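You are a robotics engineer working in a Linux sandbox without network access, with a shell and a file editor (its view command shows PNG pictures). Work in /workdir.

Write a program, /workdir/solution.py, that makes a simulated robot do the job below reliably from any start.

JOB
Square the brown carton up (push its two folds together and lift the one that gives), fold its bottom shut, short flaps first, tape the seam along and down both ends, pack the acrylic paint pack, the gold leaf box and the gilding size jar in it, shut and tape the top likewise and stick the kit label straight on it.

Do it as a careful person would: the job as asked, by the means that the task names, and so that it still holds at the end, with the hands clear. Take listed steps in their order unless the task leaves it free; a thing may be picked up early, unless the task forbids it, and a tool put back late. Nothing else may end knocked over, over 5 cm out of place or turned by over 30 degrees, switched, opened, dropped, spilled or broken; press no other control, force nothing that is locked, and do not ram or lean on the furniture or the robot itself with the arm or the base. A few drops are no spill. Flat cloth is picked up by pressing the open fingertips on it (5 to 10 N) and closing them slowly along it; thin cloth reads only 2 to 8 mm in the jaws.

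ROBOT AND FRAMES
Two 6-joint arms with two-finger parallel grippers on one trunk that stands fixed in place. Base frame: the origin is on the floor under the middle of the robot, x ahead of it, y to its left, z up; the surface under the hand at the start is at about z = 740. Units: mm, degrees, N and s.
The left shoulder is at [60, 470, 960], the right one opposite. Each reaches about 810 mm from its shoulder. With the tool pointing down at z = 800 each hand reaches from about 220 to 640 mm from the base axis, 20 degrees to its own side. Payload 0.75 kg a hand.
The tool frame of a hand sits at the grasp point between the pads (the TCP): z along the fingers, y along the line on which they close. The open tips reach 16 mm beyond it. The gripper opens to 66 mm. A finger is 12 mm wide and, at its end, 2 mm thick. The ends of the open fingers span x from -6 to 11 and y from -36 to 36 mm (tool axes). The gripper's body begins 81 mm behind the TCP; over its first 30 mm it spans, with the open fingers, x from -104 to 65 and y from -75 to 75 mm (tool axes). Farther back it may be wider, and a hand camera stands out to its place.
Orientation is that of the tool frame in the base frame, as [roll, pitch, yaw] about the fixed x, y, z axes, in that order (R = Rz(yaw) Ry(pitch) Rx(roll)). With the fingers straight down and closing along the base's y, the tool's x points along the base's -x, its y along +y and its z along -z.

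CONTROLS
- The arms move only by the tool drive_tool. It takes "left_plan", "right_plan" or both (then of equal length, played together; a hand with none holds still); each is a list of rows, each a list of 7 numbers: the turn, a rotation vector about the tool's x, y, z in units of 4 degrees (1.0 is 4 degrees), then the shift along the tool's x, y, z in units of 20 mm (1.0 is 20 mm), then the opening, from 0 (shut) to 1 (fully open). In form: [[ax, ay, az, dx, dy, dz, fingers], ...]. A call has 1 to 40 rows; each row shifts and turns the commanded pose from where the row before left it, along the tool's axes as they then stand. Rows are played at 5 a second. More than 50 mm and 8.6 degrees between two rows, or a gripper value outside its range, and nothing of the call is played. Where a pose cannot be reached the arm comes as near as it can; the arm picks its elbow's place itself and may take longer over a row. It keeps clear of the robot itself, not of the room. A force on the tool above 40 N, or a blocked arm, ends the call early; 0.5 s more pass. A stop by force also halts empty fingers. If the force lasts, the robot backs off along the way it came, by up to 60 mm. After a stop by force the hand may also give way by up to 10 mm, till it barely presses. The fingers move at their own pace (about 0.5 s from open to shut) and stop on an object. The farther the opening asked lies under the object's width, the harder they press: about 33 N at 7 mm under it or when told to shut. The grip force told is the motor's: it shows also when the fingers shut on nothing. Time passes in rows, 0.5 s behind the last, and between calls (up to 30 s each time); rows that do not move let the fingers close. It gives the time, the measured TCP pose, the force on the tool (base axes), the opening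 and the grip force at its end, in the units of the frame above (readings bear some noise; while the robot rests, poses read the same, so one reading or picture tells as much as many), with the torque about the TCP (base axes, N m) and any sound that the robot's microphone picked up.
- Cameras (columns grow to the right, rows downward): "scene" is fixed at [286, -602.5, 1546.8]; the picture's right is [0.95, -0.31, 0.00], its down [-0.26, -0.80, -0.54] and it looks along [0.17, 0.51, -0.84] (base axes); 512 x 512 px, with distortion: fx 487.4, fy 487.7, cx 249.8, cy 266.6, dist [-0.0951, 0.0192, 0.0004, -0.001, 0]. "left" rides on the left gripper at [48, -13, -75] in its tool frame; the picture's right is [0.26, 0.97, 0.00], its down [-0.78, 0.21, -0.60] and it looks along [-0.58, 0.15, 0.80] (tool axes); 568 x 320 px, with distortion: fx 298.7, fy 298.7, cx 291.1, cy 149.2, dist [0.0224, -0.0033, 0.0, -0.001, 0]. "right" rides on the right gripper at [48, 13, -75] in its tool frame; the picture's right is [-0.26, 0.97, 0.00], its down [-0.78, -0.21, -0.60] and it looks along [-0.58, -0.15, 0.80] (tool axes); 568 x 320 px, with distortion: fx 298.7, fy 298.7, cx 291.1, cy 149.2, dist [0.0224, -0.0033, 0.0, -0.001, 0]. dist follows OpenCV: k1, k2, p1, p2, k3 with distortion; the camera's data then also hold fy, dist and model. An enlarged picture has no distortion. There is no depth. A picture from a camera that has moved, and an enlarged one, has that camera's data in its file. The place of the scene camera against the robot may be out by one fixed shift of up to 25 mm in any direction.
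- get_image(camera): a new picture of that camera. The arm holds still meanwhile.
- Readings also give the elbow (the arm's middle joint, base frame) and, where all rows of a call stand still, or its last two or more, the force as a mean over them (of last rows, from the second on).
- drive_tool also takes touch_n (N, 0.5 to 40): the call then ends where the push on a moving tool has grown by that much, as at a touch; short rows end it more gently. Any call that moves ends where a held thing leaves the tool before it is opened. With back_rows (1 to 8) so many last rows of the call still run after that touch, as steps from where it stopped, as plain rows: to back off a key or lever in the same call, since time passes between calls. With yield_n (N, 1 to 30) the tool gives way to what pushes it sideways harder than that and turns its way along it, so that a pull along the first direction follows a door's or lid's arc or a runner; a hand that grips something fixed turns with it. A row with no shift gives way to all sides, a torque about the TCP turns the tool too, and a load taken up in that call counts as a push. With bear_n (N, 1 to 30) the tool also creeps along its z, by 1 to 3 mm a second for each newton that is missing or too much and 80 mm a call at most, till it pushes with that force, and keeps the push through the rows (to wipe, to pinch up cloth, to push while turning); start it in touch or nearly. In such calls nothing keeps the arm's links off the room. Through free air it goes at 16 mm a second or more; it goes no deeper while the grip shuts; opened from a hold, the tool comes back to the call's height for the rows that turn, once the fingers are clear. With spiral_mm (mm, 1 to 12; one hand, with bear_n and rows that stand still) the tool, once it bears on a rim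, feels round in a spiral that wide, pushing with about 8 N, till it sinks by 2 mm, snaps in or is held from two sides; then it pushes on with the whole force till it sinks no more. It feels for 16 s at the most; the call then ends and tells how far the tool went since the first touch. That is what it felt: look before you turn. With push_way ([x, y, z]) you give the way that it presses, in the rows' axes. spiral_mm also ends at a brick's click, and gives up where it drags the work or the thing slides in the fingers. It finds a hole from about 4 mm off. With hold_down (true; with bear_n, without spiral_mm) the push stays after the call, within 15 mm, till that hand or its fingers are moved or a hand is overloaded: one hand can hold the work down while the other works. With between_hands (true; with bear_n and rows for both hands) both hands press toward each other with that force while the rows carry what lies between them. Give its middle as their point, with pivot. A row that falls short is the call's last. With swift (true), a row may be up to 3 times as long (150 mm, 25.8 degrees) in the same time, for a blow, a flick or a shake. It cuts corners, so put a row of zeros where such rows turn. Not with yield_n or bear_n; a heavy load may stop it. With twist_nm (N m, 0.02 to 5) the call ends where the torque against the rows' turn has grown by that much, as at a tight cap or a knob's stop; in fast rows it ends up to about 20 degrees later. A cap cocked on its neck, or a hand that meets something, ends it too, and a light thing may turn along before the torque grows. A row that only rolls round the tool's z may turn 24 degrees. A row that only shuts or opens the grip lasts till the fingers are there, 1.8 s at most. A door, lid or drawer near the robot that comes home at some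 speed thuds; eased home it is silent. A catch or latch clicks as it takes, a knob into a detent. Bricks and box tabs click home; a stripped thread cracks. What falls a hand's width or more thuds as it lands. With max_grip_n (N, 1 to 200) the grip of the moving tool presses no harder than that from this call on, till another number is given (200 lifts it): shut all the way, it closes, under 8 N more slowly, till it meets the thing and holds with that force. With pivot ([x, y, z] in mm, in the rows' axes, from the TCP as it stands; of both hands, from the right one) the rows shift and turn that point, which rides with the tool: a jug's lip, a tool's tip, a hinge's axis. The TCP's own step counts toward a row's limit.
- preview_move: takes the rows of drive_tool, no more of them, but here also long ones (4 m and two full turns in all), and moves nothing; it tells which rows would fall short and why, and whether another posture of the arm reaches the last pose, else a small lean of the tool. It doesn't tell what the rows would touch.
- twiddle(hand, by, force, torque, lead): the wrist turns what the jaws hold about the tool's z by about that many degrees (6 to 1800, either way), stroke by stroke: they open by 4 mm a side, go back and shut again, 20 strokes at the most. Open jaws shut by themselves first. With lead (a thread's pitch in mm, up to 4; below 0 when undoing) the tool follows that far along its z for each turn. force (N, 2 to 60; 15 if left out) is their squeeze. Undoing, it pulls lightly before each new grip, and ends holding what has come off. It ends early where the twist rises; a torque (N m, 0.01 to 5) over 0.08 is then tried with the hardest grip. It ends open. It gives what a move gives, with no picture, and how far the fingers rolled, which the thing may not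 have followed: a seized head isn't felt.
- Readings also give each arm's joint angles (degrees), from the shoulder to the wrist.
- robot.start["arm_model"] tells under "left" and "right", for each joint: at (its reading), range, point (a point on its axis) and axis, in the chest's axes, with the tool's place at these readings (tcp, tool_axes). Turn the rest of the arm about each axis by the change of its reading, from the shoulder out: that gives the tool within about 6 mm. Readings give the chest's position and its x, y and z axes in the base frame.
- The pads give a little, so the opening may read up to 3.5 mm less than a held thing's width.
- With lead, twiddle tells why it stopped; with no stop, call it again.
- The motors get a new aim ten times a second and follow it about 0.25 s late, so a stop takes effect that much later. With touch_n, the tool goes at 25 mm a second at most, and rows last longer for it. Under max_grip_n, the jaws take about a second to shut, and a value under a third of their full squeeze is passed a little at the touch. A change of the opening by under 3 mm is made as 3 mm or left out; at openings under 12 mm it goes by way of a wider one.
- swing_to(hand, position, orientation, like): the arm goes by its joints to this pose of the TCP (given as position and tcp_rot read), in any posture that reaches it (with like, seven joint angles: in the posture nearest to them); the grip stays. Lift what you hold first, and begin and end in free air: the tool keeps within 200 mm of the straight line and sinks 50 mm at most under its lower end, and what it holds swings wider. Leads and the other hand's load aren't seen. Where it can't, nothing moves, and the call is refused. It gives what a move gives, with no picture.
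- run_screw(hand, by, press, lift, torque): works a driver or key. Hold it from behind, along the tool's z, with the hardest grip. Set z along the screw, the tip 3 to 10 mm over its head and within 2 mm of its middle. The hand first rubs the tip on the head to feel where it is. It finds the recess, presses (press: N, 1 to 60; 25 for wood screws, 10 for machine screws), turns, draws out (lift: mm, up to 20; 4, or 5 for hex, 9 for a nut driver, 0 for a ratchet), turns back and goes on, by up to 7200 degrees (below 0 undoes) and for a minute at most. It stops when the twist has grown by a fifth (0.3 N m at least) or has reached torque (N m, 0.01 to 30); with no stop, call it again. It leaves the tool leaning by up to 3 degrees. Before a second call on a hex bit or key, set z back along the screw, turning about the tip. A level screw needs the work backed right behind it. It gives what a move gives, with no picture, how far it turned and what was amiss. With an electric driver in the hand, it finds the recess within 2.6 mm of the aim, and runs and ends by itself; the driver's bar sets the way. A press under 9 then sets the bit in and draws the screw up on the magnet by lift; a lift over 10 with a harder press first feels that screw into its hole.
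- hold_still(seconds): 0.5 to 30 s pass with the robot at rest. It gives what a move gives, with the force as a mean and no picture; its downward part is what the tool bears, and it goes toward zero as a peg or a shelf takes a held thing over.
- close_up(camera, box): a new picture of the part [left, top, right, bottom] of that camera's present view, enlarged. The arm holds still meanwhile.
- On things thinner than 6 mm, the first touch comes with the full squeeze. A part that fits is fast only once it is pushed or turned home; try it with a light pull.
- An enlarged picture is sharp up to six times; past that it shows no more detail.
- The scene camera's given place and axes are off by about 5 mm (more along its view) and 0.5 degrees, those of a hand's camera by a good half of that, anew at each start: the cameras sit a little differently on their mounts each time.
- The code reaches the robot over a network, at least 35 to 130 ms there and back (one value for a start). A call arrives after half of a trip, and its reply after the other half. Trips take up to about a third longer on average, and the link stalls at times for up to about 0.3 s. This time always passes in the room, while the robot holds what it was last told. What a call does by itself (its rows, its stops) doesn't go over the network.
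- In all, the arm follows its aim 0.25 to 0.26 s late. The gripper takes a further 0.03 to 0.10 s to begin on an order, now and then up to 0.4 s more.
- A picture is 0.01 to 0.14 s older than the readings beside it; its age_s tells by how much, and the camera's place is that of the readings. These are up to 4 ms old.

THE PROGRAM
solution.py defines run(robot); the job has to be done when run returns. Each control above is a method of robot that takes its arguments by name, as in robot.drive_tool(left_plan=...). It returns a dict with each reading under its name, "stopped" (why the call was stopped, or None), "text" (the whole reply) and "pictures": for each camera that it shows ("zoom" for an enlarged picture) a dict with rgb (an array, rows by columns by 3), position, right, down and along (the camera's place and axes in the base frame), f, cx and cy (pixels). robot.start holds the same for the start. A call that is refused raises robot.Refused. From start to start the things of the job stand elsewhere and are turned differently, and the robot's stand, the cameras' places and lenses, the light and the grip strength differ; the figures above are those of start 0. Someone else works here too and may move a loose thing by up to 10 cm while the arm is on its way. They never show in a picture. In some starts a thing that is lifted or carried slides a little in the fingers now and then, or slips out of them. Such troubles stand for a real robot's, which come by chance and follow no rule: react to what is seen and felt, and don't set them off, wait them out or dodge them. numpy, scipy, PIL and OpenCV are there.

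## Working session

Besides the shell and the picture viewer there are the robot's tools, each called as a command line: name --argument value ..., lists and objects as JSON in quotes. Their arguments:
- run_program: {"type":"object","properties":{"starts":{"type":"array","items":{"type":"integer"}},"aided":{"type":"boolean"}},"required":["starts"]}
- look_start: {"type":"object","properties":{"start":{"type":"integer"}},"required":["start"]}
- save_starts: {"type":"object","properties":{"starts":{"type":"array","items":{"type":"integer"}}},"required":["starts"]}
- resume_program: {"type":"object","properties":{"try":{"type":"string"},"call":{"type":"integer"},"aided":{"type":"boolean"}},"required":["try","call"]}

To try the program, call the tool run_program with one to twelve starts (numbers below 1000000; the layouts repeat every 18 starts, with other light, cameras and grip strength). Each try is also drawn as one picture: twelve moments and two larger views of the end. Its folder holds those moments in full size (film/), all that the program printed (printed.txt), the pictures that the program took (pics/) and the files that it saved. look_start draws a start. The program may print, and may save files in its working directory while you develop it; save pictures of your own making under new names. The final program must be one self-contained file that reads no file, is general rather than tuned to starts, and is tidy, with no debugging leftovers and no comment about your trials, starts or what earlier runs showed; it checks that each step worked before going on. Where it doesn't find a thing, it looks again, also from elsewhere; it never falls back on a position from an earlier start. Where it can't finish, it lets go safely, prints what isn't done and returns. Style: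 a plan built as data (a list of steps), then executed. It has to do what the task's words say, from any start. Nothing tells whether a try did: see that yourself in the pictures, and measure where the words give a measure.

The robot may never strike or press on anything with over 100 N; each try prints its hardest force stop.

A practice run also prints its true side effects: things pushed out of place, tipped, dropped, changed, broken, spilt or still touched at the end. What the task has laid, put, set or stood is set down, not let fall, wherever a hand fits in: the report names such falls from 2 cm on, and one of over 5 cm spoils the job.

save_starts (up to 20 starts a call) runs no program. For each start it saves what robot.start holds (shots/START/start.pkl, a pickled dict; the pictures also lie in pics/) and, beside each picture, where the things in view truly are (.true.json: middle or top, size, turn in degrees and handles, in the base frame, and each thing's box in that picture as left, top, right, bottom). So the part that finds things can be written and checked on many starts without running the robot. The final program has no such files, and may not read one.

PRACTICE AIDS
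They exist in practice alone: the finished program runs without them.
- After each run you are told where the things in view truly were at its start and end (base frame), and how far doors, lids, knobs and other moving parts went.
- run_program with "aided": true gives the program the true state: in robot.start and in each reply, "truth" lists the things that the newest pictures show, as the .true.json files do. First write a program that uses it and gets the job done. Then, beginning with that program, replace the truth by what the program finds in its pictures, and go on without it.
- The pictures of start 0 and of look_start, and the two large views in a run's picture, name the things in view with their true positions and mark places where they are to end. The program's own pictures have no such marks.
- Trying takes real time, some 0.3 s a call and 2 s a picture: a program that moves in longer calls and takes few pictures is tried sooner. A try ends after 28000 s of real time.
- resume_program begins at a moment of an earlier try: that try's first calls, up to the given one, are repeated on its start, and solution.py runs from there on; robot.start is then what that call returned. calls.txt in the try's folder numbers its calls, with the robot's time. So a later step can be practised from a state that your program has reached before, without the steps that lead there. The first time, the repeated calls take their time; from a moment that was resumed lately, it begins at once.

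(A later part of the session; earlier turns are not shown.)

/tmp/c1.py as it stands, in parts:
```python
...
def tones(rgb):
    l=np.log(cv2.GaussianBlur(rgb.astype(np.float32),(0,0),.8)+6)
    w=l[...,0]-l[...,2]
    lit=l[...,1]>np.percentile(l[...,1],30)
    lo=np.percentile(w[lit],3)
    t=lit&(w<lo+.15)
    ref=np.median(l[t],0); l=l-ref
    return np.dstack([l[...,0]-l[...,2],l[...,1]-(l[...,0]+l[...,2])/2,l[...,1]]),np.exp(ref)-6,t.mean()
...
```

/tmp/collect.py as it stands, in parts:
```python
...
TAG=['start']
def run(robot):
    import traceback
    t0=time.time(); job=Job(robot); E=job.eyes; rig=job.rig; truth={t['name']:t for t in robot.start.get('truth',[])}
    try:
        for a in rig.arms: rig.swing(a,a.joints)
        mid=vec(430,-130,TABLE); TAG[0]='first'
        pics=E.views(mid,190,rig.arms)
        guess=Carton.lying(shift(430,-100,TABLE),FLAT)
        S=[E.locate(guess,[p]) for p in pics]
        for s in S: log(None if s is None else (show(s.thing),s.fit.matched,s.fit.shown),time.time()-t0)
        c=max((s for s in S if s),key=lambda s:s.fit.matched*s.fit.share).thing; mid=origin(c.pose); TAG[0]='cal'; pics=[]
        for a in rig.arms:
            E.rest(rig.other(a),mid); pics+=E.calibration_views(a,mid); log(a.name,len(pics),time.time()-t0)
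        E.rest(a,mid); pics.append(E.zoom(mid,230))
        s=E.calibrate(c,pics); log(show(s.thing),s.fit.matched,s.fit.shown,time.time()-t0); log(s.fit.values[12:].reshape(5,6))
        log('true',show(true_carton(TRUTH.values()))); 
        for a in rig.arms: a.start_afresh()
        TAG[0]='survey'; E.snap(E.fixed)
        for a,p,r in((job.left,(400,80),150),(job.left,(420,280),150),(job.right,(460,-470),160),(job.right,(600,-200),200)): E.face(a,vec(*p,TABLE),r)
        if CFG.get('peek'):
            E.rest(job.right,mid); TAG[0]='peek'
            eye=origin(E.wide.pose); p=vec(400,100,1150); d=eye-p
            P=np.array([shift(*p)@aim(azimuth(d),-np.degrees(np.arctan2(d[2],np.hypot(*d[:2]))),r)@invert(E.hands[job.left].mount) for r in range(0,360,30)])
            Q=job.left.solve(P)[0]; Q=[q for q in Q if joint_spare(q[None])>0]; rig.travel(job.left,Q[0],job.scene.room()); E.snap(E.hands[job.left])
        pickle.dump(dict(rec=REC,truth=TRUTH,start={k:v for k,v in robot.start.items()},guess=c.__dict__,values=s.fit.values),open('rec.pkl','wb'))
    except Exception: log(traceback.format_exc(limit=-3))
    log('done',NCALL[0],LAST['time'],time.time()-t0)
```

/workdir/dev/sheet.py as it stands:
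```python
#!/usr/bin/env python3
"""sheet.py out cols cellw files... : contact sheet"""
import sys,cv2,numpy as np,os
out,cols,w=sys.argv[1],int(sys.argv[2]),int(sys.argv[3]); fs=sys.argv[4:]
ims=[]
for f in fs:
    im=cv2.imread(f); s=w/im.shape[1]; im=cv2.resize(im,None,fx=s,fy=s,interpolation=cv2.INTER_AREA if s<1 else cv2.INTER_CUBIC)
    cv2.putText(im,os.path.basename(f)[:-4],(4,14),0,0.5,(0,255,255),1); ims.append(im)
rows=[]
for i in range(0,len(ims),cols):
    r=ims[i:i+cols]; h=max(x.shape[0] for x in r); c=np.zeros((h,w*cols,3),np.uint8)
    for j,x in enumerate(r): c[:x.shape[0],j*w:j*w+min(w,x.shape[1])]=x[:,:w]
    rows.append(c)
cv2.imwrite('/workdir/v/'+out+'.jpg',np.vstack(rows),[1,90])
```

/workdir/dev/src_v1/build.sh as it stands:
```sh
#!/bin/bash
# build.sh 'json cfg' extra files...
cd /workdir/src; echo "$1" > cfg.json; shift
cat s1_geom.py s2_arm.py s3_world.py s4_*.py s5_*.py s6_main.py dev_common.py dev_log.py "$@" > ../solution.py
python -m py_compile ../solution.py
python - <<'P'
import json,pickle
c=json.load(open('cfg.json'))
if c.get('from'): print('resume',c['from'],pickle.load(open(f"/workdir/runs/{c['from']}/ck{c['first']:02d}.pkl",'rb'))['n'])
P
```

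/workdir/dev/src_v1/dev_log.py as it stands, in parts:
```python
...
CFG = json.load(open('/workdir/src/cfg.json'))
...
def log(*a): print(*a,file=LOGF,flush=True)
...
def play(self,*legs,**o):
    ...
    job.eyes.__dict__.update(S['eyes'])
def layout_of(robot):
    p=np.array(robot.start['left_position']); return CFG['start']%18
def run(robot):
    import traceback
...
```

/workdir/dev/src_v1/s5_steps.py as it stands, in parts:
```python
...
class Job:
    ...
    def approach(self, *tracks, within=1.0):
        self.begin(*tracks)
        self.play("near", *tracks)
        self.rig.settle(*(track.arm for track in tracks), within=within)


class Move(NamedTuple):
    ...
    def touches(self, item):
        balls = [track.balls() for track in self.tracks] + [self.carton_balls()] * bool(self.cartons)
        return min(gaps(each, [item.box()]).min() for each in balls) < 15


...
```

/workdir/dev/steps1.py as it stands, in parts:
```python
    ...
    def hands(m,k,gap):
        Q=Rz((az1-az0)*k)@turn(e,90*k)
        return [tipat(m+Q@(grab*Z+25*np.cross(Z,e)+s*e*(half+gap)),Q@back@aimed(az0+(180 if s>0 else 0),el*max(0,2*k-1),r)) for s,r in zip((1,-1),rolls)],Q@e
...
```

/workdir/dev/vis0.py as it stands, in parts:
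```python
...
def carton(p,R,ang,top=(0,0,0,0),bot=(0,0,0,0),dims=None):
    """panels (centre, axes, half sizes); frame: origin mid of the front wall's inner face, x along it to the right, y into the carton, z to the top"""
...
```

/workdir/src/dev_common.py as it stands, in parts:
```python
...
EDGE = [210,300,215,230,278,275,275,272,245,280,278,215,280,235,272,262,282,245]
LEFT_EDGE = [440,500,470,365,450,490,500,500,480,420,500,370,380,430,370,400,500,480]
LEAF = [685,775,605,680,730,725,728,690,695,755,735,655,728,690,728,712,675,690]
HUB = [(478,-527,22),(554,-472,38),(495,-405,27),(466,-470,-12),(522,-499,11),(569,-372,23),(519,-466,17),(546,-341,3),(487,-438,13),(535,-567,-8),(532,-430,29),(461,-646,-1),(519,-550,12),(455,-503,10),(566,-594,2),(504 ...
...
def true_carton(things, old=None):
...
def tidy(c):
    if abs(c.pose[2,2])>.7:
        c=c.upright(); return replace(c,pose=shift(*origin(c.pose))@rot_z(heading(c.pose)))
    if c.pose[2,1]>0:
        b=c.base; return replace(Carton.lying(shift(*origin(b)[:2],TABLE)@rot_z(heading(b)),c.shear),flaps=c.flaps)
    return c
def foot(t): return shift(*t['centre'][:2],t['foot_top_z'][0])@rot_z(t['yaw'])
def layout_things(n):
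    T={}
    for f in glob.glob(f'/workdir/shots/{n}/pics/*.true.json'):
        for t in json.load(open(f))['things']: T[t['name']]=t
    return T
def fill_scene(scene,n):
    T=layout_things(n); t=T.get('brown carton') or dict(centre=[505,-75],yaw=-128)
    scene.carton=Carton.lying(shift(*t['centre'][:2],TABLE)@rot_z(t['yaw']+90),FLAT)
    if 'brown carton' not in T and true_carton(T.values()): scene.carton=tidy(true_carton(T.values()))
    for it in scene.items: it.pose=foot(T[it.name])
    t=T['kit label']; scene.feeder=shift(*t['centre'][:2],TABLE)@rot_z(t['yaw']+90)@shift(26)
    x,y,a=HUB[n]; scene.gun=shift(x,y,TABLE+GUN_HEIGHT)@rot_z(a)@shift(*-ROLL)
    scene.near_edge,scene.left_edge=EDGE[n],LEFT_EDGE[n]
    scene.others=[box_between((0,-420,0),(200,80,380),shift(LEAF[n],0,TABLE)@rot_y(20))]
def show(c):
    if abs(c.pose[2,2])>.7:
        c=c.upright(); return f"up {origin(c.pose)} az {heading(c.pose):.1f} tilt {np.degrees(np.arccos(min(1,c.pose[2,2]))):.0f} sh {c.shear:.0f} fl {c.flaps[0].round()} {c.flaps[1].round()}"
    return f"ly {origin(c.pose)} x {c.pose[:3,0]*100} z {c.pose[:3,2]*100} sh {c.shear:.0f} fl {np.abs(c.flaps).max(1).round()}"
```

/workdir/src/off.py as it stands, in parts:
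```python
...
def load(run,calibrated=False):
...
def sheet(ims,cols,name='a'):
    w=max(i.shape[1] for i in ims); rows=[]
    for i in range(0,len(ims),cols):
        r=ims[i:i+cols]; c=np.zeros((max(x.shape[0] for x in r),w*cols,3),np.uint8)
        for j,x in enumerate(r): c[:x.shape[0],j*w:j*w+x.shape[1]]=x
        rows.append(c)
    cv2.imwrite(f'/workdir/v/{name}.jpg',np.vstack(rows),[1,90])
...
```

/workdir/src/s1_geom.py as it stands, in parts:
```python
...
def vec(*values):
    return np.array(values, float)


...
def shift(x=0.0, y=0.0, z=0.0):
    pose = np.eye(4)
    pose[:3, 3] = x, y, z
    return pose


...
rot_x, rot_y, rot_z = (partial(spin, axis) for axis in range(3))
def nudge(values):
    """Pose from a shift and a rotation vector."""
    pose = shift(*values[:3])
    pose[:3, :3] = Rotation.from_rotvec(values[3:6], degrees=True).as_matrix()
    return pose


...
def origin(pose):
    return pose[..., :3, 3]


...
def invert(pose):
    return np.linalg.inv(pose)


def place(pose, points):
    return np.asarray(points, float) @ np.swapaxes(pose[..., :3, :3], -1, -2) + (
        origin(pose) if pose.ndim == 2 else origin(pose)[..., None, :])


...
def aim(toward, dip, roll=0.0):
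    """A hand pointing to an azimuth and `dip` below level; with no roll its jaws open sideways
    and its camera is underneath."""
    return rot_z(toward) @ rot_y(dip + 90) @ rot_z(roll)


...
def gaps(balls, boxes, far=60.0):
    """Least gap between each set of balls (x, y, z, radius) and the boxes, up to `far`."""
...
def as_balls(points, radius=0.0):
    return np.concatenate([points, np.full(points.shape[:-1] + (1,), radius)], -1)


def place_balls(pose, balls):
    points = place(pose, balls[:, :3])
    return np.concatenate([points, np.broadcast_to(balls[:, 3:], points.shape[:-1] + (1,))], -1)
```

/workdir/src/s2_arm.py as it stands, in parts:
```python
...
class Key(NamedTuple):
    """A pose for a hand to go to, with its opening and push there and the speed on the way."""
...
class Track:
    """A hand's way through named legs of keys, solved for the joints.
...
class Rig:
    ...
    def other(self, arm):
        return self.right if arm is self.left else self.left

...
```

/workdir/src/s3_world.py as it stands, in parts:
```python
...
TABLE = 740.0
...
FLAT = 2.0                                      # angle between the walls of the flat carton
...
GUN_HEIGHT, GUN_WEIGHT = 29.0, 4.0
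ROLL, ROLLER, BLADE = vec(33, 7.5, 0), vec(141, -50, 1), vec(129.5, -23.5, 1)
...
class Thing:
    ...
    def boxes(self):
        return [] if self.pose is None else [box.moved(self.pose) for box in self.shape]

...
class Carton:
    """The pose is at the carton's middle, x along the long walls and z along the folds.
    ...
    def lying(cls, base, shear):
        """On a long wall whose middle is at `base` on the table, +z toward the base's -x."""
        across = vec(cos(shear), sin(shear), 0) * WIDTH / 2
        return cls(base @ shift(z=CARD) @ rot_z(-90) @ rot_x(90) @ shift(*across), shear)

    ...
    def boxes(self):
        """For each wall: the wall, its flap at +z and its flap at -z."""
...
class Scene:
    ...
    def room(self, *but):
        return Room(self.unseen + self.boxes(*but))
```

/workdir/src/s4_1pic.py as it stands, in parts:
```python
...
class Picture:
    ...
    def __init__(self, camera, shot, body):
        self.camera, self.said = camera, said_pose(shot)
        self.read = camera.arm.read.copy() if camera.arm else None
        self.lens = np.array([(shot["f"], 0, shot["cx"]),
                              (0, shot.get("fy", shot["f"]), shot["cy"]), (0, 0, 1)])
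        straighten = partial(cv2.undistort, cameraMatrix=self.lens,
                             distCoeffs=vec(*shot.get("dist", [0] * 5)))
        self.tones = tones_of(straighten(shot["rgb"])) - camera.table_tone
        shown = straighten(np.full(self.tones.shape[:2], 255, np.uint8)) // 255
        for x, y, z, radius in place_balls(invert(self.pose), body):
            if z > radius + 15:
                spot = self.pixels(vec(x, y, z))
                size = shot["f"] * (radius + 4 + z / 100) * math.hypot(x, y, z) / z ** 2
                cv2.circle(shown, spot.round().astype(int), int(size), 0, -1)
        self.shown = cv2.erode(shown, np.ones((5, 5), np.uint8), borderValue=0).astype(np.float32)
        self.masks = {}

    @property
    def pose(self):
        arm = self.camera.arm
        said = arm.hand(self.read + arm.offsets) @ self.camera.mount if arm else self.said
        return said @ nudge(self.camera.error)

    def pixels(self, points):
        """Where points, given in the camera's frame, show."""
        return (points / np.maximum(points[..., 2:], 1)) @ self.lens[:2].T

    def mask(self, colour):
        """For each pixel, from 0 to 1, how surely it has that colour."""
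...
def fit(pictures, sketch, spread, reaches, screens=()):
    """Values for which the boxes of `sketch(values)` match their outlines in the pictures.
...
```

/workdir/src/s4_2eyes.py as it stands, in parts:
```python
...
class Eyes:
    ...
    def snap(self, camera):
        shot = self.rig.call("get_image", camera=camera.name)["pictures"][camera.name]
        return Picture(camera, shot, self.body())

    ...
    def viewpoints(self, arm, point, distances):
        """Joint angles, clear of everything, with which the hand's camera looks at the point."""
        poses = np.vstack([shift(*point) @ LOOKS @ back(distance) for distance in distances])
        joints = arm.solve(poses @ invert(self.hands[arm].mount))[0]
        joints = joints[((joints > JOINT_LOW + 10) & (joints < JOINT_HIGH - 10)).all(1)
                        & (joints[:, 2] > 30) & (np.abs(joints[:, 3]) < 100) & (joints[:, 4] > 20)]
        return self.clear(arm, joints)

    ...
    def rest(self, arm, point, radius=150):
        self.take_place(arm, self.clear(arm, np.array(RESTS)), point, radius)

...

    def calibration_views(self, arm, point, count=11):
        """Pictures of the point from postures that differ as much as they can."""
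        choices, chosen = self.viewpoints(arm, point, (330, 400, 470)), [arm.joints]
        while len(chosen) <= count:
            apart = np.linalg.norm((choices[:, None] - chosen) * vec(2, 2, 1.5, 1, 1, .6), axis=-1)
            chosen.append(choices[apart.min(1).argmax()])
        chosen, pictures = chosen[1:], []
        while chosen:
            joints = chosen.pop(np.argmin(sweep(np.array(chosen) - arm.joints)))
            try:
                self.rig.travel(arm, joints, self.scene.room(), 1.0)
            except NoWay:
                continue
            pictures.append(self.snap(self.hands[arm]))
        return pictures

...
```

```bash
cd /workdir/src; python - <<'P'
s=open('s4_1pic.py').read()
a=s.index('        shown = straighten(np.full'); b=s.index('    @property\n    def pose')
s=s[:a]+'''        self.masks = {}
        shown = np.ones(self.tones.shape[:2], np.uint8)
        for x, y, z, radius in place_balls(invert(self.pose), body):
            if z > radius + 15:
                size = shot["f"] * (radius + 4 + z / 60) * math.hypot(x, y, z) / z ** 2
                cv2.circle(shown, self.pixels(vec(x, y, z)).round().astype(int), int(size), 0, -1)
        coloured = sum(map(self.mask, ("table", "card", "green", "red", "white"))) > .5
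        shown |= coloured & (self.tones[..., 2] > -.8)
        shown = cv2.morphologyEx(shown, cv2.MORPH_CLOSE, np.ones((5, 5), np.uint8))
        shown &= straighten(np.full_like(shown, 255)) // 255
        self.shown = cv2.erode(shown, np.ones((5, 5), np.uint8), borderValue=0).astype(np.float32)

'''+s[b:]
open('s4_1pic.py','w').write(s)
s=open('s4_2eyes.py').read()
a=s.index('    def calibration_views'); b=s.index('        chosen, pictures = chosen[1:]')
s=s[:a]+'''    def calibration_views(self, arm, carton):
        """Pictures of the flat carton and of its corners, from postures that differ much."""
        corners = place(carton.base, [(x, y, 5) for x in (-110, 110) for y in (90, -240)])
        targets = [(origin(carton.pose), (330, 400, 470))] * 8 + [(c, (200, 250)) for c in corners] * 2
        chosen = [arm.joints]
        for point, distances in targets:
            choices = self.viewpoints(arm, point, distances)
            apart = np.linalg.norm((choices[:, None] - chosen) * vec(2, 2, 1.5, 1, 1, .6), axis=-1)
            chosen.extend(choices[np.argsort(-apart.min(1))[:1]])
'''+s[b:]
open('s4_2eyes.py','w').write(s)
s=open('dev_common.py').read()
a=s.index('def fill_scene'); b=s.index('def show(c)')
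s=s[:a]+'''def fill_scene(scene,n):
    T=layout_things(n); t=T.get('brown carton') or dict(centre=[505,-75],yaw=-128)
    scene.carton=Carton.lying(shift(*t['centre'][:2],TABLE)@rot_z(t['yaw']+90),FLAT)
    if 'brown carton' not in T and true_carton(T.values()): scene.carton=tidy(true_carton(T.values()))
    for it in scene.items: it.pose=foot(T[it.name])
    t=T['kit label']; scene.feeder.pose=shift(*t['centre'][:2],TABLE)@rot_z(t['yaw']+90)@shift(26)
    x,y,a=HUB[n]; scene.gun.pose=shift(x,y,TABLE+GUN_HEIGHT)@rot_z(a)@shift(*-ROLL)
    scene.near_edge,scene.left_edge=EDGE[n],LEFT_EDGE[n]; scene.unseen=[]
    scene.leaflet.pose=shift(LEAF[n],-175,TABLE)
def layout_of(start):
    P=[pickle.load(open(f'/workdir/shots/{n}/start.pkl','rb'))['pictures']['scene']['position'] for n in range(18)]
    return int(np.linalg.norm(np.array(P)-start['pictures']['scene']['position'],axis=1).argmin())
'''+s[b:]
open('dev_common.py','w').write(s)
s=open('dev_log.py').read()
s=s.replace('''def layout_of(robot):
    p=np.array(robot.start['left_position']); return CFG['start']%18
''','')
open('dev_log.py','w').write(s)
s=open('/tmp/collect.py').read()
s=s.replace('E.calibration_views(a,mid)','E.calibration_views(a,c)')
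a=s.index("        if CFG.get('peek')"); b=s.index("        pickle.dump")
s=s[:a]+'''        n=layout_of(robot.start); log('layout',n); fill_scene(job.scene,n); room=job.scene.room(); touches=[]; TAG[0]='touch'
        job.scene.others=[]
        for a in rig.arms:
            E.rest(rig.other(a),mid); done=[]
            for dip,toward,roll in((56,-80*a.side,80*a.side),(88,-30*a.side,180),(48,-40*a.side,180)):
                opts=[]
                for x,y in itertools.product(range(int(EDGE[n])+30,560,20),range(-440,200,20)):
                    if gaps(as_balls(vec(x,y,745)[None]),job.scene.carton.boxes())>45: continue
                    key=lambda up,press=0,**k:Key(shift(x,y,TABLE+up)@aim(toward,dip,roll),0,-press*Z,**k)
                    if gaps(as_balls(vec(x,y,745)[None]),room.boxes)<22: continue
                    opts.append((math.hypot(x-380,y+130-a.side*150)-min([math.hypot(x-u,y-v) for u,v in done],default=0),x,y,{'near':[key(90),key(16)],'down':[key(-5,3,pace=4),key(-5,3,rows=3)],'leave':[key(90)]}))
                for _,x,y,legs in sorted(opts,key=lambda o:o[0]):
                    t=Track(a,legs,room)
                    if t.spare>5: break
                else: continue
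                done.append((x,y)); job.approach(t); job.play('down',t); touches.append((a.name,a.read.copy(),dip)); log('   touch',a.name,x,y,dip,origin(a.pose)[2]-TABLE); E.snap(E.hands[a]); job.play('leave',t)
'''+s[b:].replace('values=s.fit.values','values=s.fit.values,touches=touches,layout=n')
open('/tmp/collect.py','w').write(s)
P
./build.sh '{"mute":["near","leave","down"]}' /tmp/collect.py
```

```text
(no output)
```

run_program --starts '[20,21,25,29,35]' --aided true

```text
start 20: the program ran to its end; ended at 219 s after 73 calls; force stops 0; side effects: none; picture: runs/059_start20/film.png
truly, at the start (base frame, mm): acrylic paint pack middle [340.0, 203.0, 754.0], turned -18.0 degrees; brown carton inside top [320.0, -102.0, 818.0], turned -73.0 degrees; gold leaf box middle [315.0, 95.0, 756.0], turned 180.0 degrees; gilding size jar middle [337.0, 315.0, 760.0], turned -67.0 degrees; kit label middle [470.0, 132.0, 815.0], turned -104.0 degrees; brown carton left wall middle [355.0, -61.0, 748.0], turned to 2.0 degrees (shut 90.0, open 0.0); brown carton left bottom flap middle [273.0, -85.0, 748.0], turned to 0.0 degrees (shut 90.0, open 0.0); brown carton front bottom flap middle [278.0, -115.0, 742.0], turned to 0.0 degrees (shut 90.0, open 0.0); brown carton left top flap middle [436.0, -37.0, 748.0], turned to 0.0 degrees (shut 90.0, open 0.0); brown carton front top flap middle [448.0, -64.0, 742.0], turned to 0.0 degrees (shut 90.0, open 0.0); label feeder middle [495.0, 126.0, 777.0], turned -104.0 degrees; brown carton back wall middle [406.0, -233.0, 751.0], turned to 178.0 degrees (shut 90.0, open 0.0); brown carton back bottom flap middle [321.0, -259.0, 751.0], turned to 0.0 degrees (shut 90.0, open 0.0); brown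 carton right wall middle [415.0, -262.0, 744.0], turned to 2.0 degrees (shut 90.0, open 0.0); brown carton back top flap middle [491.0, -208.0, 751.0], turned to 0.0 degrees (shut 90.0, open 0.0); brown carton right bottom flap middle [333.0, -286.0, 744.0], turned to -0.0 degrees (shut 90.0, open 0.0)
truly, at the end (base frame, mm): brown carton middle [363.0, -90.0, 742.0], turned -73.0 degrees; acrylic paint pack middle [340.0, 203.0, 754.0], turned -18.0 degrees; brown carton inside top [320.0, -102.0, 818.0], turned -73.0 degrees; gold leaf box middle [290.0, 141.0, 756.0], turned -179.0 degrees; gilding size jar middle [337.0, 315.0, 760.0], turned -67.0 degrees; kit label middle [470.0, 132.0, 815.0], turned -104.0 degrees; red tape gun middle [465.0, -433.0, 769.0], turned 28.0 degrees; brown carton right wall middle [415.0, -262.0, 744.0], turned to 2.0 degrees (shut 90.0, open 0.0); brown carton right bottom flap middle [333.0, -286.0, 744.0], turned to -0.0 degrees (shut 90.0, open 0.0); brown carton back wall middle [406.0, -233.0, 751.0], turned to 178.0 degrees (shut 90.0, open 0.0); brown carton back bottom flap middle [321.0, -259.0, 751.0], turned to 0.0 degrees (shut 90.0, open 0.0); brown carton right top flap middle [496.0, -238.0, 744.0], turned to -0.0 degrees (shut 90.0, open 0.0); brown carton back top flap middle [491.0, -208.0, 751.0], turned to 0.0 degrees (shut 90.0, open 0.0); brown carton front bottom flap middle [278.0, -115.0, 742.0], turned to 0.0 degrees (shut 90.0, open 0.0); brown carton front top flap middle [448.0, -64.0, 742.0], turned to 0.0 degrees (shut 90.0, open 0.0); brown carton left wall middle [355.0, -61.0, 748.0], turned to 2.0 degrees (shut 90.0, open 0.0)
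truly, parts that move: brown carton left wall turns from 90 (shut) to 0 (open) degrees: 2 at the start, 2 to 2 on the way, 2 at the end; brown carton left bottom flap turns from 90 (shut) to 0 (open) degrees: 0 at the start, 0 to 0 on the way, 0 at the end; brown carton front bottom flap turns from 90 (shut) to 0 (open) degrees: 0 at the start, 0 to 0 on the way, 0 at the end; brown carton left top flap turns from 90 (shut) to 0 (open) degrees: 0 at the start, 0 to 0 on the way, 0 at the end; brown carton front top flap turns from 90 (shut) to 0 (open) degrees: 0 at the start, 0 to 0 on the way, 0 at the end; brown carton back wall turns from 90 (shut) to 0 (open) degrees: 178 at the start, 178 to 178 on the way, 178 at the end; brown carton back bottom flap turns from 90 (shut) to 0 (open) degrees: 0 at the start, 0 to 0 on the way, 0 at the end; brown carton right wall turns from 90 (shut) to 0 (open) degrees: 2 at the start, 2 to 2 on the way, 2 at the end

start 21: the program ran to its end; ended at 262 s after 98 calls; force stops 0; side effects: none; picture: runs/059_start21/film.png
truly, at the start (base frame, mm): brown carton middle [368.0, -118.0, 742.0], turned -62.0 degrees; acrylic paint pack middle [390.0, 236.0, 754.0], turned -79.0 degrees; brown carton inside top [329.0, -139.0, 818.0], turned -62.0 degrees; gold leaf box middle [362.0, 87.0, 756.0], turned -61.0 degrees; gilding size jar middle [454.0, 45.0, 760.0], turned 97.0 degrees; kit label middle [533.0, 109.0, 815.0], turned -88.0 degrees; brown carton left wall middle [354.0, -92.0, 748.0], turned to 2.0 degrees (shut 90.0, open 0.0); brown carton back wall middle [439.0, -250.0, 751.0], turned to 178.0 degrees (shut 90.0, open 0.0); brown carton left bottom flap middle [279.0, -132.0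, 748.0], turned to 0.0 degrees (shut 90.0, open 0.0); brown carton front bottom flap middle [290.0, -160.0, 742.0], turned to 0.0 degrees (shut 90.0, open 0.0); brown carton left top flap middle [428.0, -51.0, 748.0], turned to 0.0 degrees (shut 90.0, open 0.0); brown carton front top flap middle [446.0, -76.0, 742.0], turned to 0.0 degrees (shut 90.0, open 0.0); brown carton back bottom flap middle [361.0, -292.0, 751.0], turned to 0.0 degrees (shut 90.0, open 0.0); brown carton back top flap middle [517.0, -208.0, 751.0], turned to 0.0 degrees (shut 90.0, open 0.0); label feeder middle [559.0, 110.0, 777.0], turned -88.0 degrees; red tape gun middle [432.0, -470.0, 769.0], turned -12.0 degrees
truly, at the end (base frame, mm): brown carton middle [368.0, -118.0, 742.0], turned -62.0 degrees; acrylic paint pack middle [390.0, 236.0, 754.0], turned -79.0 degrees; brown carton inside top [329.0, -139.0, 818.0], turned -62.0 degrees; gold leaf box middle [315.0, 139.0, 756.0], turned -58.0 degrees; gilding size jar middle [454.0, 45.0, 760.0], turned 97.0 degrees; kit label middle [533.0, 109.0, 815.0], turned -87.0 degrees; brown carton right bottom flap middle [378.0, -317.0, 744.0], turned to 0.0 degrees (shut 90.0, open 0.0); brown carton back bottom flap middle [360.0, -292.0, 751.0], turned to 0.0 degrees (shut 90.0, open 0.0); red tape gun middle [431.0, -470.0, 769.0], turned -11.0 degrees; brown carton back wall middle [439.0, -250.0, 751.0], turned to 178.0 degrees (shut 90.0, open 0.0); brown carton front bottom flap middle [290.0, -160.0, 742.0], turned to 0.0 degrees (shut 90.0, open 0.0); brown carton left bottom flap middle [279.0, -132.0, 748.0], turned to 0.0 degrees (shut 90.0, open 0.0); brown carton back top flap middle [517.0, -208.0, 751.0], turned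 to 0.5 degrees (shut 90.0, open 0.0); brown carton left wall middle [354.0, -92.0, 748.0], turned to 2.0 degrees (shut 90.0, open 0.0); brown carton front top flap middle [446.0, -76.0, 742.0], turned to 0.0 degrees (shut 90.0, open 0.0); brown carton left top flap middle [428.0, -51.0, 748.0], turned to 0.0 degrees (shut 90.0, open 0.0)
truly, parts that move: brown carton left wall turns from 90 (shut) to 0 (open) degrees: 2 at the start, 2 to 2 on the way, 2 at the end; brown carton back wall turns from 90 (shut) to 0 (open) degrees: 178 at the start, 178 to 178 on the way, 178 at the end; brown carton left bottom flap turns from 90 (shut) to 0 (open) degrees: 0 at the start, 0 to 0 on the way, 0 at the end; brown carton front bottom flap turns from 90 (shut) to 0 (open) degrees: 0 at the start, 0 to 0 on the way, 0 at the end; brown carton left top flap turns from 90 (shut) to 0 (open) degrees: 0 at the start, 0 to 0 on the way, 0 at the end; brown carton front top flap turns from 90 (shut) to 0 (open) degrees: 0 at the start, 0 to 0 on the way, 0 at the end; brown carton back bottom flap turns from 90 (shut) to 0 (open) degrees: 0 at the start, 0 to 0 on the way, 0 at the end; brown carton back top flap turns from 90 (shut) to 0 (open) degrees: 0 at the start, 0 to 0.5 on the way, 0.5 at the end

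start 25: the program ran to its end; ended at 257 s after 87 calls; force stops 0; side effects: none; picture: runs/059_start25/film.png
truly, at the start (base frame, mm): brown carton middle [522.0, -16.0, 742.0], turned -97.0 degrees; acrylic paint pack middle [398.0, 305.0, 754.0], turned -95.0 degrees; brown carton inside top [478.0, -11.0, 818.0], turned -97.0 degrees; gold leaf box middle [350.0, 167.0, 756.0], turned -64.0 degrees; gilding size jar middle [547.0, 320.0, 760.0], turned -120.0 degrees; kit label middle [585.0, 182.0, 815.0], turned -67.0 degrees; brown carton back bottom flap middle [415.0, -154.0, 751.0], turned to 0.0 degrees (shut 90.0, open 0.0); brown carton front bottom flap middle [434.0, -5.0, 742.0], turned to 0.0 degrees (shut 90.0, open 0.0); brown carton left bottom flap middle [441.0, 24.0, 748.0], turned to 0.0 degrees (shut 90.0, open 0.0); brown carton back wall middle [503.0, -165.0, 751.0], turned to 178.0 degrees (shut 90.0, open 0.0); brown carton left wall middle [526.0, 14.0, 748.0], turned to 2.0 degrees (shut 90.0, open 0.0); label feeder middle [609.0, 193.0, 777.0], turned -67.0 degrees; brown carton back top flap middle [591.0, -176.0, 751.0], turned to 0.0 degrees (shut 90.0, open 0.0); brown carton left top flap middle [610.0, 3.0, 748.0], turned to 0.0 degrees (shut 90.0, open 0.0); brown carton front top flap middle [610.0, -27.0, 742.0], turned to 0.0 degrees (shut 90.0, open 0.0); red tape gun middle [497.0, -381.0, 769.0], turned -1.0 degrees
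truly, at the end (base frame, mm): brown carton middle [522.0, -16.0, 742.0], turned -97.0 degrees; acrylic paint pack middle [398.0, 305.0, 754.0], turned -95.0 degrees; brown carton inside top [477.0, -11.0, 819.0], turned -97.0 degrees; gold leaf box middle [350.0, 167.0, 756.0], turned -64.0 degrees; gilding size jar middle [547.0, 320.0, 760.0], turned -120.0 degrees; kit label middle [585.0, 182.0, 815.0], turned -67.0 degrees; brown carton back bottom flap middle [416.0, -154.0, 751.0], turned to 0.5 degrees (shut 90.0, open 0.0); brown carton front bottom flap middle [434.0, -6.0, 742.0], turned to 0.0 degrees (shut 90.0, open 0.0); brown carton right bottom flap middle [416.0, -185.0, 744.0], turned to -0.1 degrees (shut 90.0, open 0.0); brown carton left bottom flap middle [441.0, 24.0, 748.0], turned to 0.0 degrees (shut 90.0, open 0.0); brown carton back wall middle [504.0, -165.0, 751.0], turned to 178.0 degrees (shut 90.0, open 0.0); brown carton left wall middle [525.0, 14.0, 748.0], turned to 2.0 degrees (shut 90.0, open 0.0); brown carton back top flap middle [592.0, -175.0, 751.0], turned to 0.0 degrees (shut 90.0, open 0.0); brown carton front top flap middle [610.0, -26.0, 742.0], turned to 0.0 degrees (shut 90.0, open 0.0); brown carton left top flap middle [610.0, 4.0, 748.0], turned to 0.0 degrees (shut 90.0, open 0.0); red tape gun middle [500.0, -381.0, 769.0], turned -1.0 degrees
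truly, parts that move: brown carton back bottom flap turns from 90 (shut) to 0 (open) degrees: 0 at the start, 0 to 0.6 on the way, 0.5 at the end; brown carton front bottom flap turns from 90 (shut) to 0 (open) degrees: 0 at the start, 0 to 0 on the way, 0 at the end; brown carton left bottom flap turns from 90 (shut) to 0 (open) degrees: 0 at the start, 0 to 0 on the way, 0 at the end; brown carton back wall turns from 90 (shut) to 0 (open) degrees: 178 at the start, 178 to 178 on the way, 178 at the end; brown carton left wall turns from 90 (shut) to 0 (open) degrees: 2 at the start, 2 to 2 on the way, 2 at the end; brown carton back top flap turns from 90 (shut) to 0 (open) degrees: 0 at the start, 0 to 0 on the way, 0 at the end; brown carton left top flap turns from 90 (shut) to 0 (open) degrees: 0 at the start, 0 to 0 on the way, 0 at the end; brown carton front top flap turns from 90 (shut) to 0 (open) degrees: 0 at the start, 0 to 0 on the way, 0 at the end

start 29: the program ran to its end; ended at 197 s after 74 calls; force stops 0; side effects: none; picture: runs/059_start29/film.png
truly, at the start (base frame, mm): brown carton middle [522.0, -210.0, 742.0], turned -88.0 degrees; acrylic paint pack middle [376.0, 101.0, 754.0], turned -70.0 degrees; brown carton inside top [478.0, -211.0, 818.0], turned -88.0 degrees; gold leaf box middle [324.0, -68.0, 756.0], turned 129.0 degrees; gilding size jar middle [542.0, 107.0, 760.0], turned 46.0 degrees; kit label middle [544.0, -11.0, 815.0], turned -89.0 degrees; brown carton left bottom flap middle [436.0, -182.0, 748.0], turned to 0.0 degrees (shut 90.0, open 0.0); brown carton front bottom flap middle [433.0, -213.0, 742.0], turned to 0.0 degrees (shut 90.0, open 0.0); brown carton left wall middle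 [521.0, -180.0, 748.0], turned to 2.0 degrees (shut 90.0, open 0.0); brown carton back bottom flap middle [438.0, -363.0, 751.0], turned to 0.0 degrees (shut 90.0, open 0.0); brown carton right bottom flap middle [443.0, -393.0, 744.0], turned to -0.0 degrees (shut 90.0, open 0.0); brown carton back wall middle [527.0, -360.0, 751.0], turned to 178.0 degrees (shut 90.0, open 0.0); brown carton left top flap middle [606.0, -177.0, 748.0], turned to 0.0 degrees (shut 90.0, open 0.0); brown carton right wall middle [528.0, -390.0, 744.0], turned to 2.0 degrees (shut 90.0, open 0.0); brown carton front top flap middle [611.0, -207.0, 742.0], turned to 0.0 degrees (shut 90.0, open 0.0); label feeder middle [570.0, -11.0, 777.0], turned -89.0 degrees
truly, at the end (base frame, mm): acrylic paint pack middle [376.0, 101.0, 754.0], turned -70.0 degrees; brown carton inside top [478.0, -211.0, 818.0], turned -88.0 degrees; gold leaf box middle [312.0, -82.0, 756.0], turned 138.0 degrees; gilding size jar middle [542.0, 107.0, 760.0], turned 46.0 degrees; kit label middle [544.0, -11.0, 815.0], turned -89.0 degrees; brown carton right bottom flap middle [443.0, -393.0, 744.0], turned to -0.0 degrees (shut 90.0, open 0.0); brown carton back bottom flap middle [438.0, -363.0, 751.0], turned to 0.0 degrees (shut 90.0, open 0.0); brown carton right wall middle [528.0, -390.0, 744.0], turned to 2.0 degrees (shut 90.0, open 0.0); brown carton back wall middle [527.0, -360.0, 751.0], turned to 178.0 degrees (shut 90.0, open 0.0); red tape gun middle [428.0, -648.0, 769.0], turned -5.0 degrees; brown carton front bottom flap middle [433.0, -213.0, 742.0], turned to 0.0 degrees (shut 90.0, open 0.0); brown carton left bottom flap middle [436.0, -182.0, 748.0], turned to 0.0 degrees (shut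 90.0, open 0.0); brown carton right top flap middle [613.0, -387.0, 744.0], turned to -0.0 degrees (shut 90.0, open 0.0); brown carton back top flap middle [616.0, -357.0, 751.0], turned to 0.0 degrees (shut 90.0, open 0.0); brown carton left wall middle [521.0, -180.0, 748.0], turned to 2.0 degrees (shut 90.0, open 0.0); brown carton front top flap middle [611.0, -207.0, 742.0], turned to 0.0 degrees (shut 90.0, open 0.0)
truly, parts that move: brown carton left bottom flap turns from 90 (shut) to 0 (open) degrees: 0 at the start, 0 to 0 on the way, 0 at the end; brown carton front bottom flap turns from 90 (shut) to 0 (open) degrees: 0 at the start, 0 to 0 on the way, 0 at the end; brown carton left wall turns from 90 (shut) to 0 (open) degrees: 2 at the start, 2 to 2 on the way, 2 at the end; brown carton back bottom flap turns from 90 (shut) to 0 (open) degrees: 0 at the start, 0 to 0 on the way, 0 at the end; brown carton right bottom flap turns from 90 (shut) to 0 (open) degrees: -0 at the start, -0 to -0 on the way, -0 at the end; brown carton back wall turns from 90 (shut) to 0 (open) degrees: 178 at the start, 178 to 178 on the way, 178 at the end; brown carton left top flap turns from 90 (shut) to 0 (open) degrees: 0 at the start, 0 to 0 on the way, 0 at the end; brown carton right wall turns from 90 (shut) to 0 (open) degrees: 2 at the start, 2 to 2 on the way, 2 at the end

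start 35: the program ran to its end; ended at 280 s after 93 calls; force stops 0; side effects: none; picture: runs/059_start35/film.png
truly, at the start (base frame, mm): brown carton middle [343.0, -105.0, 742.0], turned -66.0 degrees; acrylic paint pack middle [490.0, 272.0, 754.0], turned -168.0 degrees; brown carton inside top [302.0, -123.0, 818.0], turned -66.0 degrees; gold leaf box middle [292.0, 84.0, 756.0], turned -106.0 degrees; gilding size jar middle [425.0, 126.0, 760.0], turned -41.0 degrees; kit label middle [535.0, 144.0, 815.0], turned -100.0 degrees; brown carton left wall middle [331.0, -77.0, 748.0], turned to 2.0 degrees (shut 90.0, open 0.0); brown carton left bottom flap middle [253.0, -112.0, 748.0], turned to 0.0 degrees (shut 90.0, open 0.0); brown carton front bottom flap middle [262.0, -141.0, 742.0], turned to 0.0 degrees (shut 90.0, open 0.0); brown carton back wall middle [405.0, -241.0, 751.0], turned to 178.0 degrees (shut 90.0, open 0.0); brown carton back bottom flap middle [324.0, -278.0, 751.0], turned to 0.0 degrees (shut 90.0, open 0.0); brown carton left top flap middle [408.0, -42.0, 748.0], turned to 0.0 degrees (shut 90.0, open 0.0); brown carton front top flap middle [424.0, -68.0, 742.0], turned to 0.0 degrees (shut 90.0, open 0.0); brown carton back top flap middle [486.0, -204.0, 751.0], turned to 0.0 degrees (shut 90.0, open 0.0); label feeder middle [560.0, 140.0, 777.0], turned -100.0 degrees
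truly, at the end (base frame, mm): brown carton middle [343.0, -105.0, 742.0], turned -66.0 degrees; brown carton inside top [302.0, -123.0, 818.0], turned -66.0 degrees; gold leaf box middle [292.0, 84.0, 756.0], turned -106.0 degrees; gilding size jar middle [425.0, 126.0, 760.0], turned -41.0 degrees; kit label middle [535.0, 144.0, 815.0], turned -100.0 degrees; brown carton right bottom flap middle [340.0, -304.0, 744.0], turned to -0.0 degrees (shut 90.0, open 0.0); brown carton back bottom flap middle [324.0, -278.0, 751.0], turned to 0.0 degrees (shut 90.0, open 0.0); red tape gun middle [458.0, -493.0, 769.0], turned -5.0 degrees; brown carton back wall middle [405.0, -241.0, 751.0], turned to 178.0 degrees (shut 90.0, open 0.0); brown carton back top flap middle [486.0, -204.0, 751.0], turned to 0.0 degrees (shut 90.0, open 0.0); brown carton front bottom flap middle [262.0, -141.0, 742.0], turned to 0.0 degrees (shut 90.0, open 0.0); brown carton left bottom flap middle [253.0, -112.0, 748.0], turned to 0.0 degrees (shut 90.0, open 0.0); brown carton left wall middle [331.0, -77.0, 748.0], turned to 2.0 degrees (shut 90.0, open 0.0); brown carton front top flap middle [424.0, -68.0, 742.0], turned to 0.0 degrees (shut 90.0, open 0.0); brown carton left top flap middle [408.0, -42.0, 748.0], turned to 0.0 degrees (shut 90.0, open 0.0)
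truly, parts that move: brown carton left wall turns from 90 (shut) to 0 (open) degrees: 2 at the start, 2 to 2 on the way, 2 at the end; brown carton left bottom flap turns from 90 (shut) to 0 (open) degrees: 0 at the start, 0 to 0 on the way, 0 at the end; brown carton front bottom flap turns from 90 (shut) to 0 (open) degrees: 0 at the start, 0 to 0 on the way, 0 at the end; brown carton back wall turns from 90 (shut) to 0 (open) degrees: 178 at the start, 178 to 178 on the way, 178 at the end; brown carton back bottom flap turns from 90 (shut) to 0 (open) degrees: 0 at the start, 0 to 0 on the way, 0 at the end; brown carton left top flap turns from 90 (shut) to 0 (open) degrees: 0 at the start, 0 to 0 on the way, 0 at the end; brown carton front top flap turns from 90 (shut) to 0 (open) degrees: 0 at the start, 0 to 0 on the way, 0 at the end; brown carton back top flap turns from 90 (shut) to 0 (open) degrees: 0 at the start, 0 to 0 on the way, 0 at the end
```

```bash
cd /workdir; for n in 20 21 25 29 35; do echo "--- $n"; grep -v swing runs/059_start$n/log.txt | cut -c1-150 | grep -v "^('ly" | tail -22; done
```

```text
--- 20
left 8 65.89808869361877
right 16 111.75430655479431
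ly [ 387.  -164.2  746.1] x [ 28.2 -95.9   0. ] z [-95.9 -28.2   0. ] sh 2 fl [0. 0.] 2209 2352 117.65325689315796
[[-4.9 -5.9 11.5  0.1  0.3  0.3]
 [ 0.6  0.   0.1 -0.1 -2.9  0.6]
 [ 1.   0.6 -0.5 -3.5 -0.1  0.3]
 [-1.3 -1.2  0.2  0.2 -0.  -0. ]
 [-0.2 -0.6  0.5  0.1  0.2  0.1]]
true ly [ 384.6 -161.5  746.2] x [ 28.6 -95.8  -0.1] z [-95.8 -28.6   0. ] sh 2 fl [0. 0.]
layout 8
   touch left 375 60 88 -0.6965725995557932
   touch right 415 -360 88 -1.516738717096473
done 73 218.5 152.808589220047
--- 21
left 10 62.04197382926941
right 20 109.19674849510193
ly [ 405.5 -179.6  746.1] x [ 47.7 -87.9   0. ] z [-87.9 -47.7   0. ] sh 2 fl [0. 0.] 2704 2839 116.05590176582336
[[ 2.6 10.9 -2.  -0.3  0.  -0.1]
 [ 0.2  0.1  0.4 -1.8 -0.3 -2.1]
 [ 1.   0.1 -0.2 -1.  -1.3  0.2]
 [-0.3  1.2  5.   0.1  0.2  0.2]
 [-2.3  1.2  7.2 -0.3  0.   0.1]]
true ly [ 403.6 -184.1  746.4] x [ 47.5 -88.    0.1] z [-88.  -47.5  -0.1] sh 2 fl [0. 0.]
layout 17
   touch left 475 -20 56 15.08849416265707
   touch left 355 40 88 -0.884169911998697
   touch right 555 -160 56 1.2977638464835763
   touch right 315 -420 88 -0.34122737329926167
done 98 261.6 170.5461826324463
--- 25
left 8 78.49294304847717
right 16 117.95414328575134
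ly [515.6 -85.9 746.1] x [-11.8 -99.3   0. ] z [-99.3  11.8   0. ] sh 2 fl [0. 0.] 2234 2308 126.4978814125061
[[ 4.2 11.3 -7.1 -0.1 -0.2 -0. ]
 [-0.2  0.2 -0.  -1.1  0.4 -2.3]
 [ 0.3  0.  -0.5  0.6 -0.8 -3. ]
 [-0.5 -0.9  1.9 -0.2 -0.1 -0. ]
 [ 0.7  2.4  4.1 -0.2  0.3  0.1]]
true ly [512.5 -90.5 746.2] x [-12.5 -99.2  -0.1] z [-99.2  12.5  -0. ] sh 2 fl [0. 0.]
layout 11
   touch left 405 -80 56 12.02830246712631
   touch right 365 -280 56 4.441349717941648
   touch right 425 -80 88 13.601504097397424
done 87 257.1 171.7555923461914
--- 29
left 8 53.84562683105469
right 16 87.90180540084839
ly [ 526.3 -287.1  746.1] x [   2.1 -100.     0. ] z [-100.    -2.1    0. ] sh 2 fl [0. 0.] 2313 2389 94.98718047142029
[[12.8 -1.6 -8.5  0.1  0.5 -0.1]
 [ 0.6  0.4 -0.4 -1.3 -1.1 -1.5]
 [ 1.4  0.3 -0.2 -4.3 -0.5  4.9]
 [ 0.8 -2.3  0.1 -0.   0.3  0.2]
 [ 0.8  0.4  3.7 -0.   0.1  0.1]]
true ly [ 524.5 -284.9  746.2] x [  3.3 -99.9  -0.1] z [-99.9  -3.3   0. ] sh 2 fl [0. 0.]
layout 15
   touch left 332 -40 88 2.5554394204357322
   touch right 312 -440 88 -0.9860994067364572
done 74 196.8 131.1336772441864
--- 35
left 10 77.74152088165283
right 20 128.38806104660034
ly [ 372.  -171.4  746.1] x [ 41.4 -91.    0. ] z [-91.  -41.4   0. ] sh 2 fl [0. 0.] 2462 2729 135.3742778301239
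[[ 1.2  3.1  2.9 -0.1  0.2  0.3]
 [ 0.5 -0.   0.1 -1.4  0.3  1.7]
 [ 0.7 -0.1 -0.  -1.1  0.8 -1.2]
 [-0.1 -1.9 -2.4  0.2 -0.  -0. ]
 [ 3.5  0.5  0.1  0.   0.1 -0. ]]
true ly [ 374.  -172.8  746.4] x [ 41.3 -91.1   0.1] z [-91.1 -41.3  -0.1] sh 2 fl [0. 0.]
layout 3
   touch left 340 20 88 -0.2248543094813158
   touch right 540 -80 56 2.7773304294289574
   touch right 340 -400 88 0.8071197374813437
done 93 280.3 186.92813396453857
```

```bash
cd /workdir/src; python - <<'P'
s=open('dev_common.py').read()
a=s.index('def layout_of'); b=s.index('def show(c)')
s=s[:a]+'''def layout_of(start):
    T={t['name']:t for t in start['truth']}; score=[]
    for n in range(18):
        L=layout_things(n); score.append(np.mean([np.linalg.norm(vec(*L[k]['centre'])-T[k]['centre']) for k in T if k in L and 'centre' in T[k]]))
    return int(np.argmin(score))
'''+s[b:]
open('dev_common.py','w').write(s)
P
cat > /tmp/a4.py <<'P'
exec(open('/workdir/src/off.py').read())
np.set_printoptions(precision=2)
R=[]; ims=[]
for run in('058','059_start20','059_start21','059_start25','059_start29','059_start35'):
    E,P,D=load(run,True)
    for a,c in E.hands.items():
        L=[p for p in P if p.camera is c and p.tag in('cal','first','survey')]
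        f=np.percentile([np.clip((p.tones[...,2]+1.3)/1.0,0,1)*(p.mask('table')+p.mask('card')).clip(0,1) for p in L],85,axis=0).astype(np.float32)
        g=cv2.resize(f,None,fx=4,fy=4,interpolation=cv2.INTER_CUBIC); m=(g<.5).astype(np.uint8); m=cv2.morphologyEx(m,cv2.MORPH_OPEN,np.ones((5,5),np.uint8))
        n,lab=cv2.connectedComponents(m); tips=[]
        for seed,d in(((90,150),(1,-1)),((470,150),(-1,-1))):
            ys,xs=np.nonzero(lab==lab[seed[1]*4,seed[0]*4]); k=(ys>120)&(ys<560)&(np.abs(xs-284*4)<560); ys,xs=ys[k],xs[k]; i=np.argmax(xs*d[0]+ys*d[1]); tips.append(((xs[i]+.5)/4-.5,(ys[i]+.5)/4-.5))
        R.append((run,a.name,c.mount,c.error.copy(),L[0].lens,np.array(tips))); ims.append(cv2.cvtColor((f*255).astype(np.uint8),8))
        for t in tips: cv2.circle(ims[-1],(int(t[0]),int(t[1])),4,(0,0,255))
sheet(ims[:4],2)
for h in('left','right'):
    Q=[r for r in R if r[1]==h]
    for use in(0,1):
        def res(v): return np.concatenate([((lambda c:(c/c[:,2:])@K[:2].T)(place(invert(M@nudge(e*use)),v.reshape(2,3)))-t).ravel() for _,_,M,e,K,t in Q]+[(v[[2,5]])*.5])
        s=least_squares(res,vec(7,-33,0,7,33,0)); print(h,use,s.x); print(s.fun[:-2].reshape(-1,4))
P
export OMP_NUM_THREADS=1 OPENBLAS_NUM_THREADS=1; python /tmp/a4.py; cd ..; cp v/a.jpg v/b.jpg;  python dev/sheet.py a 6 330 runs/059_start20/film/*
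```

```text
left 0 [  6.49 -33.89   2.35  47.09 -13.46 -87.77]
[[   9.32   13.84 -163.58    1.78]
 [  -3.4    -7.32   17.38   48.49]
 [   3.64   11.98 -126.01  -59.77]
 [  -3.08   -0.87   81.42   76.78]
 [  -2.51   -9.68   78.86  -35.81]
 [  -3.88   -7.66   55.44  -17.97]]
left 1 [  8.91 -32.48  -2.7   -5.92 -28.61  48.35]
[[   6.63    0.73 -162.04  -56.19]
 [   1.89   -2.87   88.     29.02]
 [  -0.91    3.03 -173.66  -54.24]
 [  -1.78   -0.56   86.56   26.71]
 [  -6.09   -2.28   82.     29.18]
 [   0.33    1.77   86.74   31.62]]
right 0 [17.89 30.5  -7.83 10.17 33.82 -0.69]
[[-38.5   13.86  12.59  -5.87]
 [-40.85  12.44   0.57  -8.19]
 [-38.72  10.92 -25.1   11.72]
 [198.04 -58.9    5.25   6.35]
 [-39.82  10.56  -2.32   0.45]
 [-39.33  10.62   9.08  -4.49]]
right 1 [ 0.84 39.23 32.81 10.71 32.66 -5.63]
[[-45.56  19.3    4.02   1.41]
 [-40.63  18.57   0.81  -0.87]
 [-27.08   4.7   -6.74   2.68]
 [198.02 -65.47   6.39  -2.59]
 [-39.48  11.55  -1.09  -0.04]
 [-48.29  14.87  -2.97  -0.99]]
```

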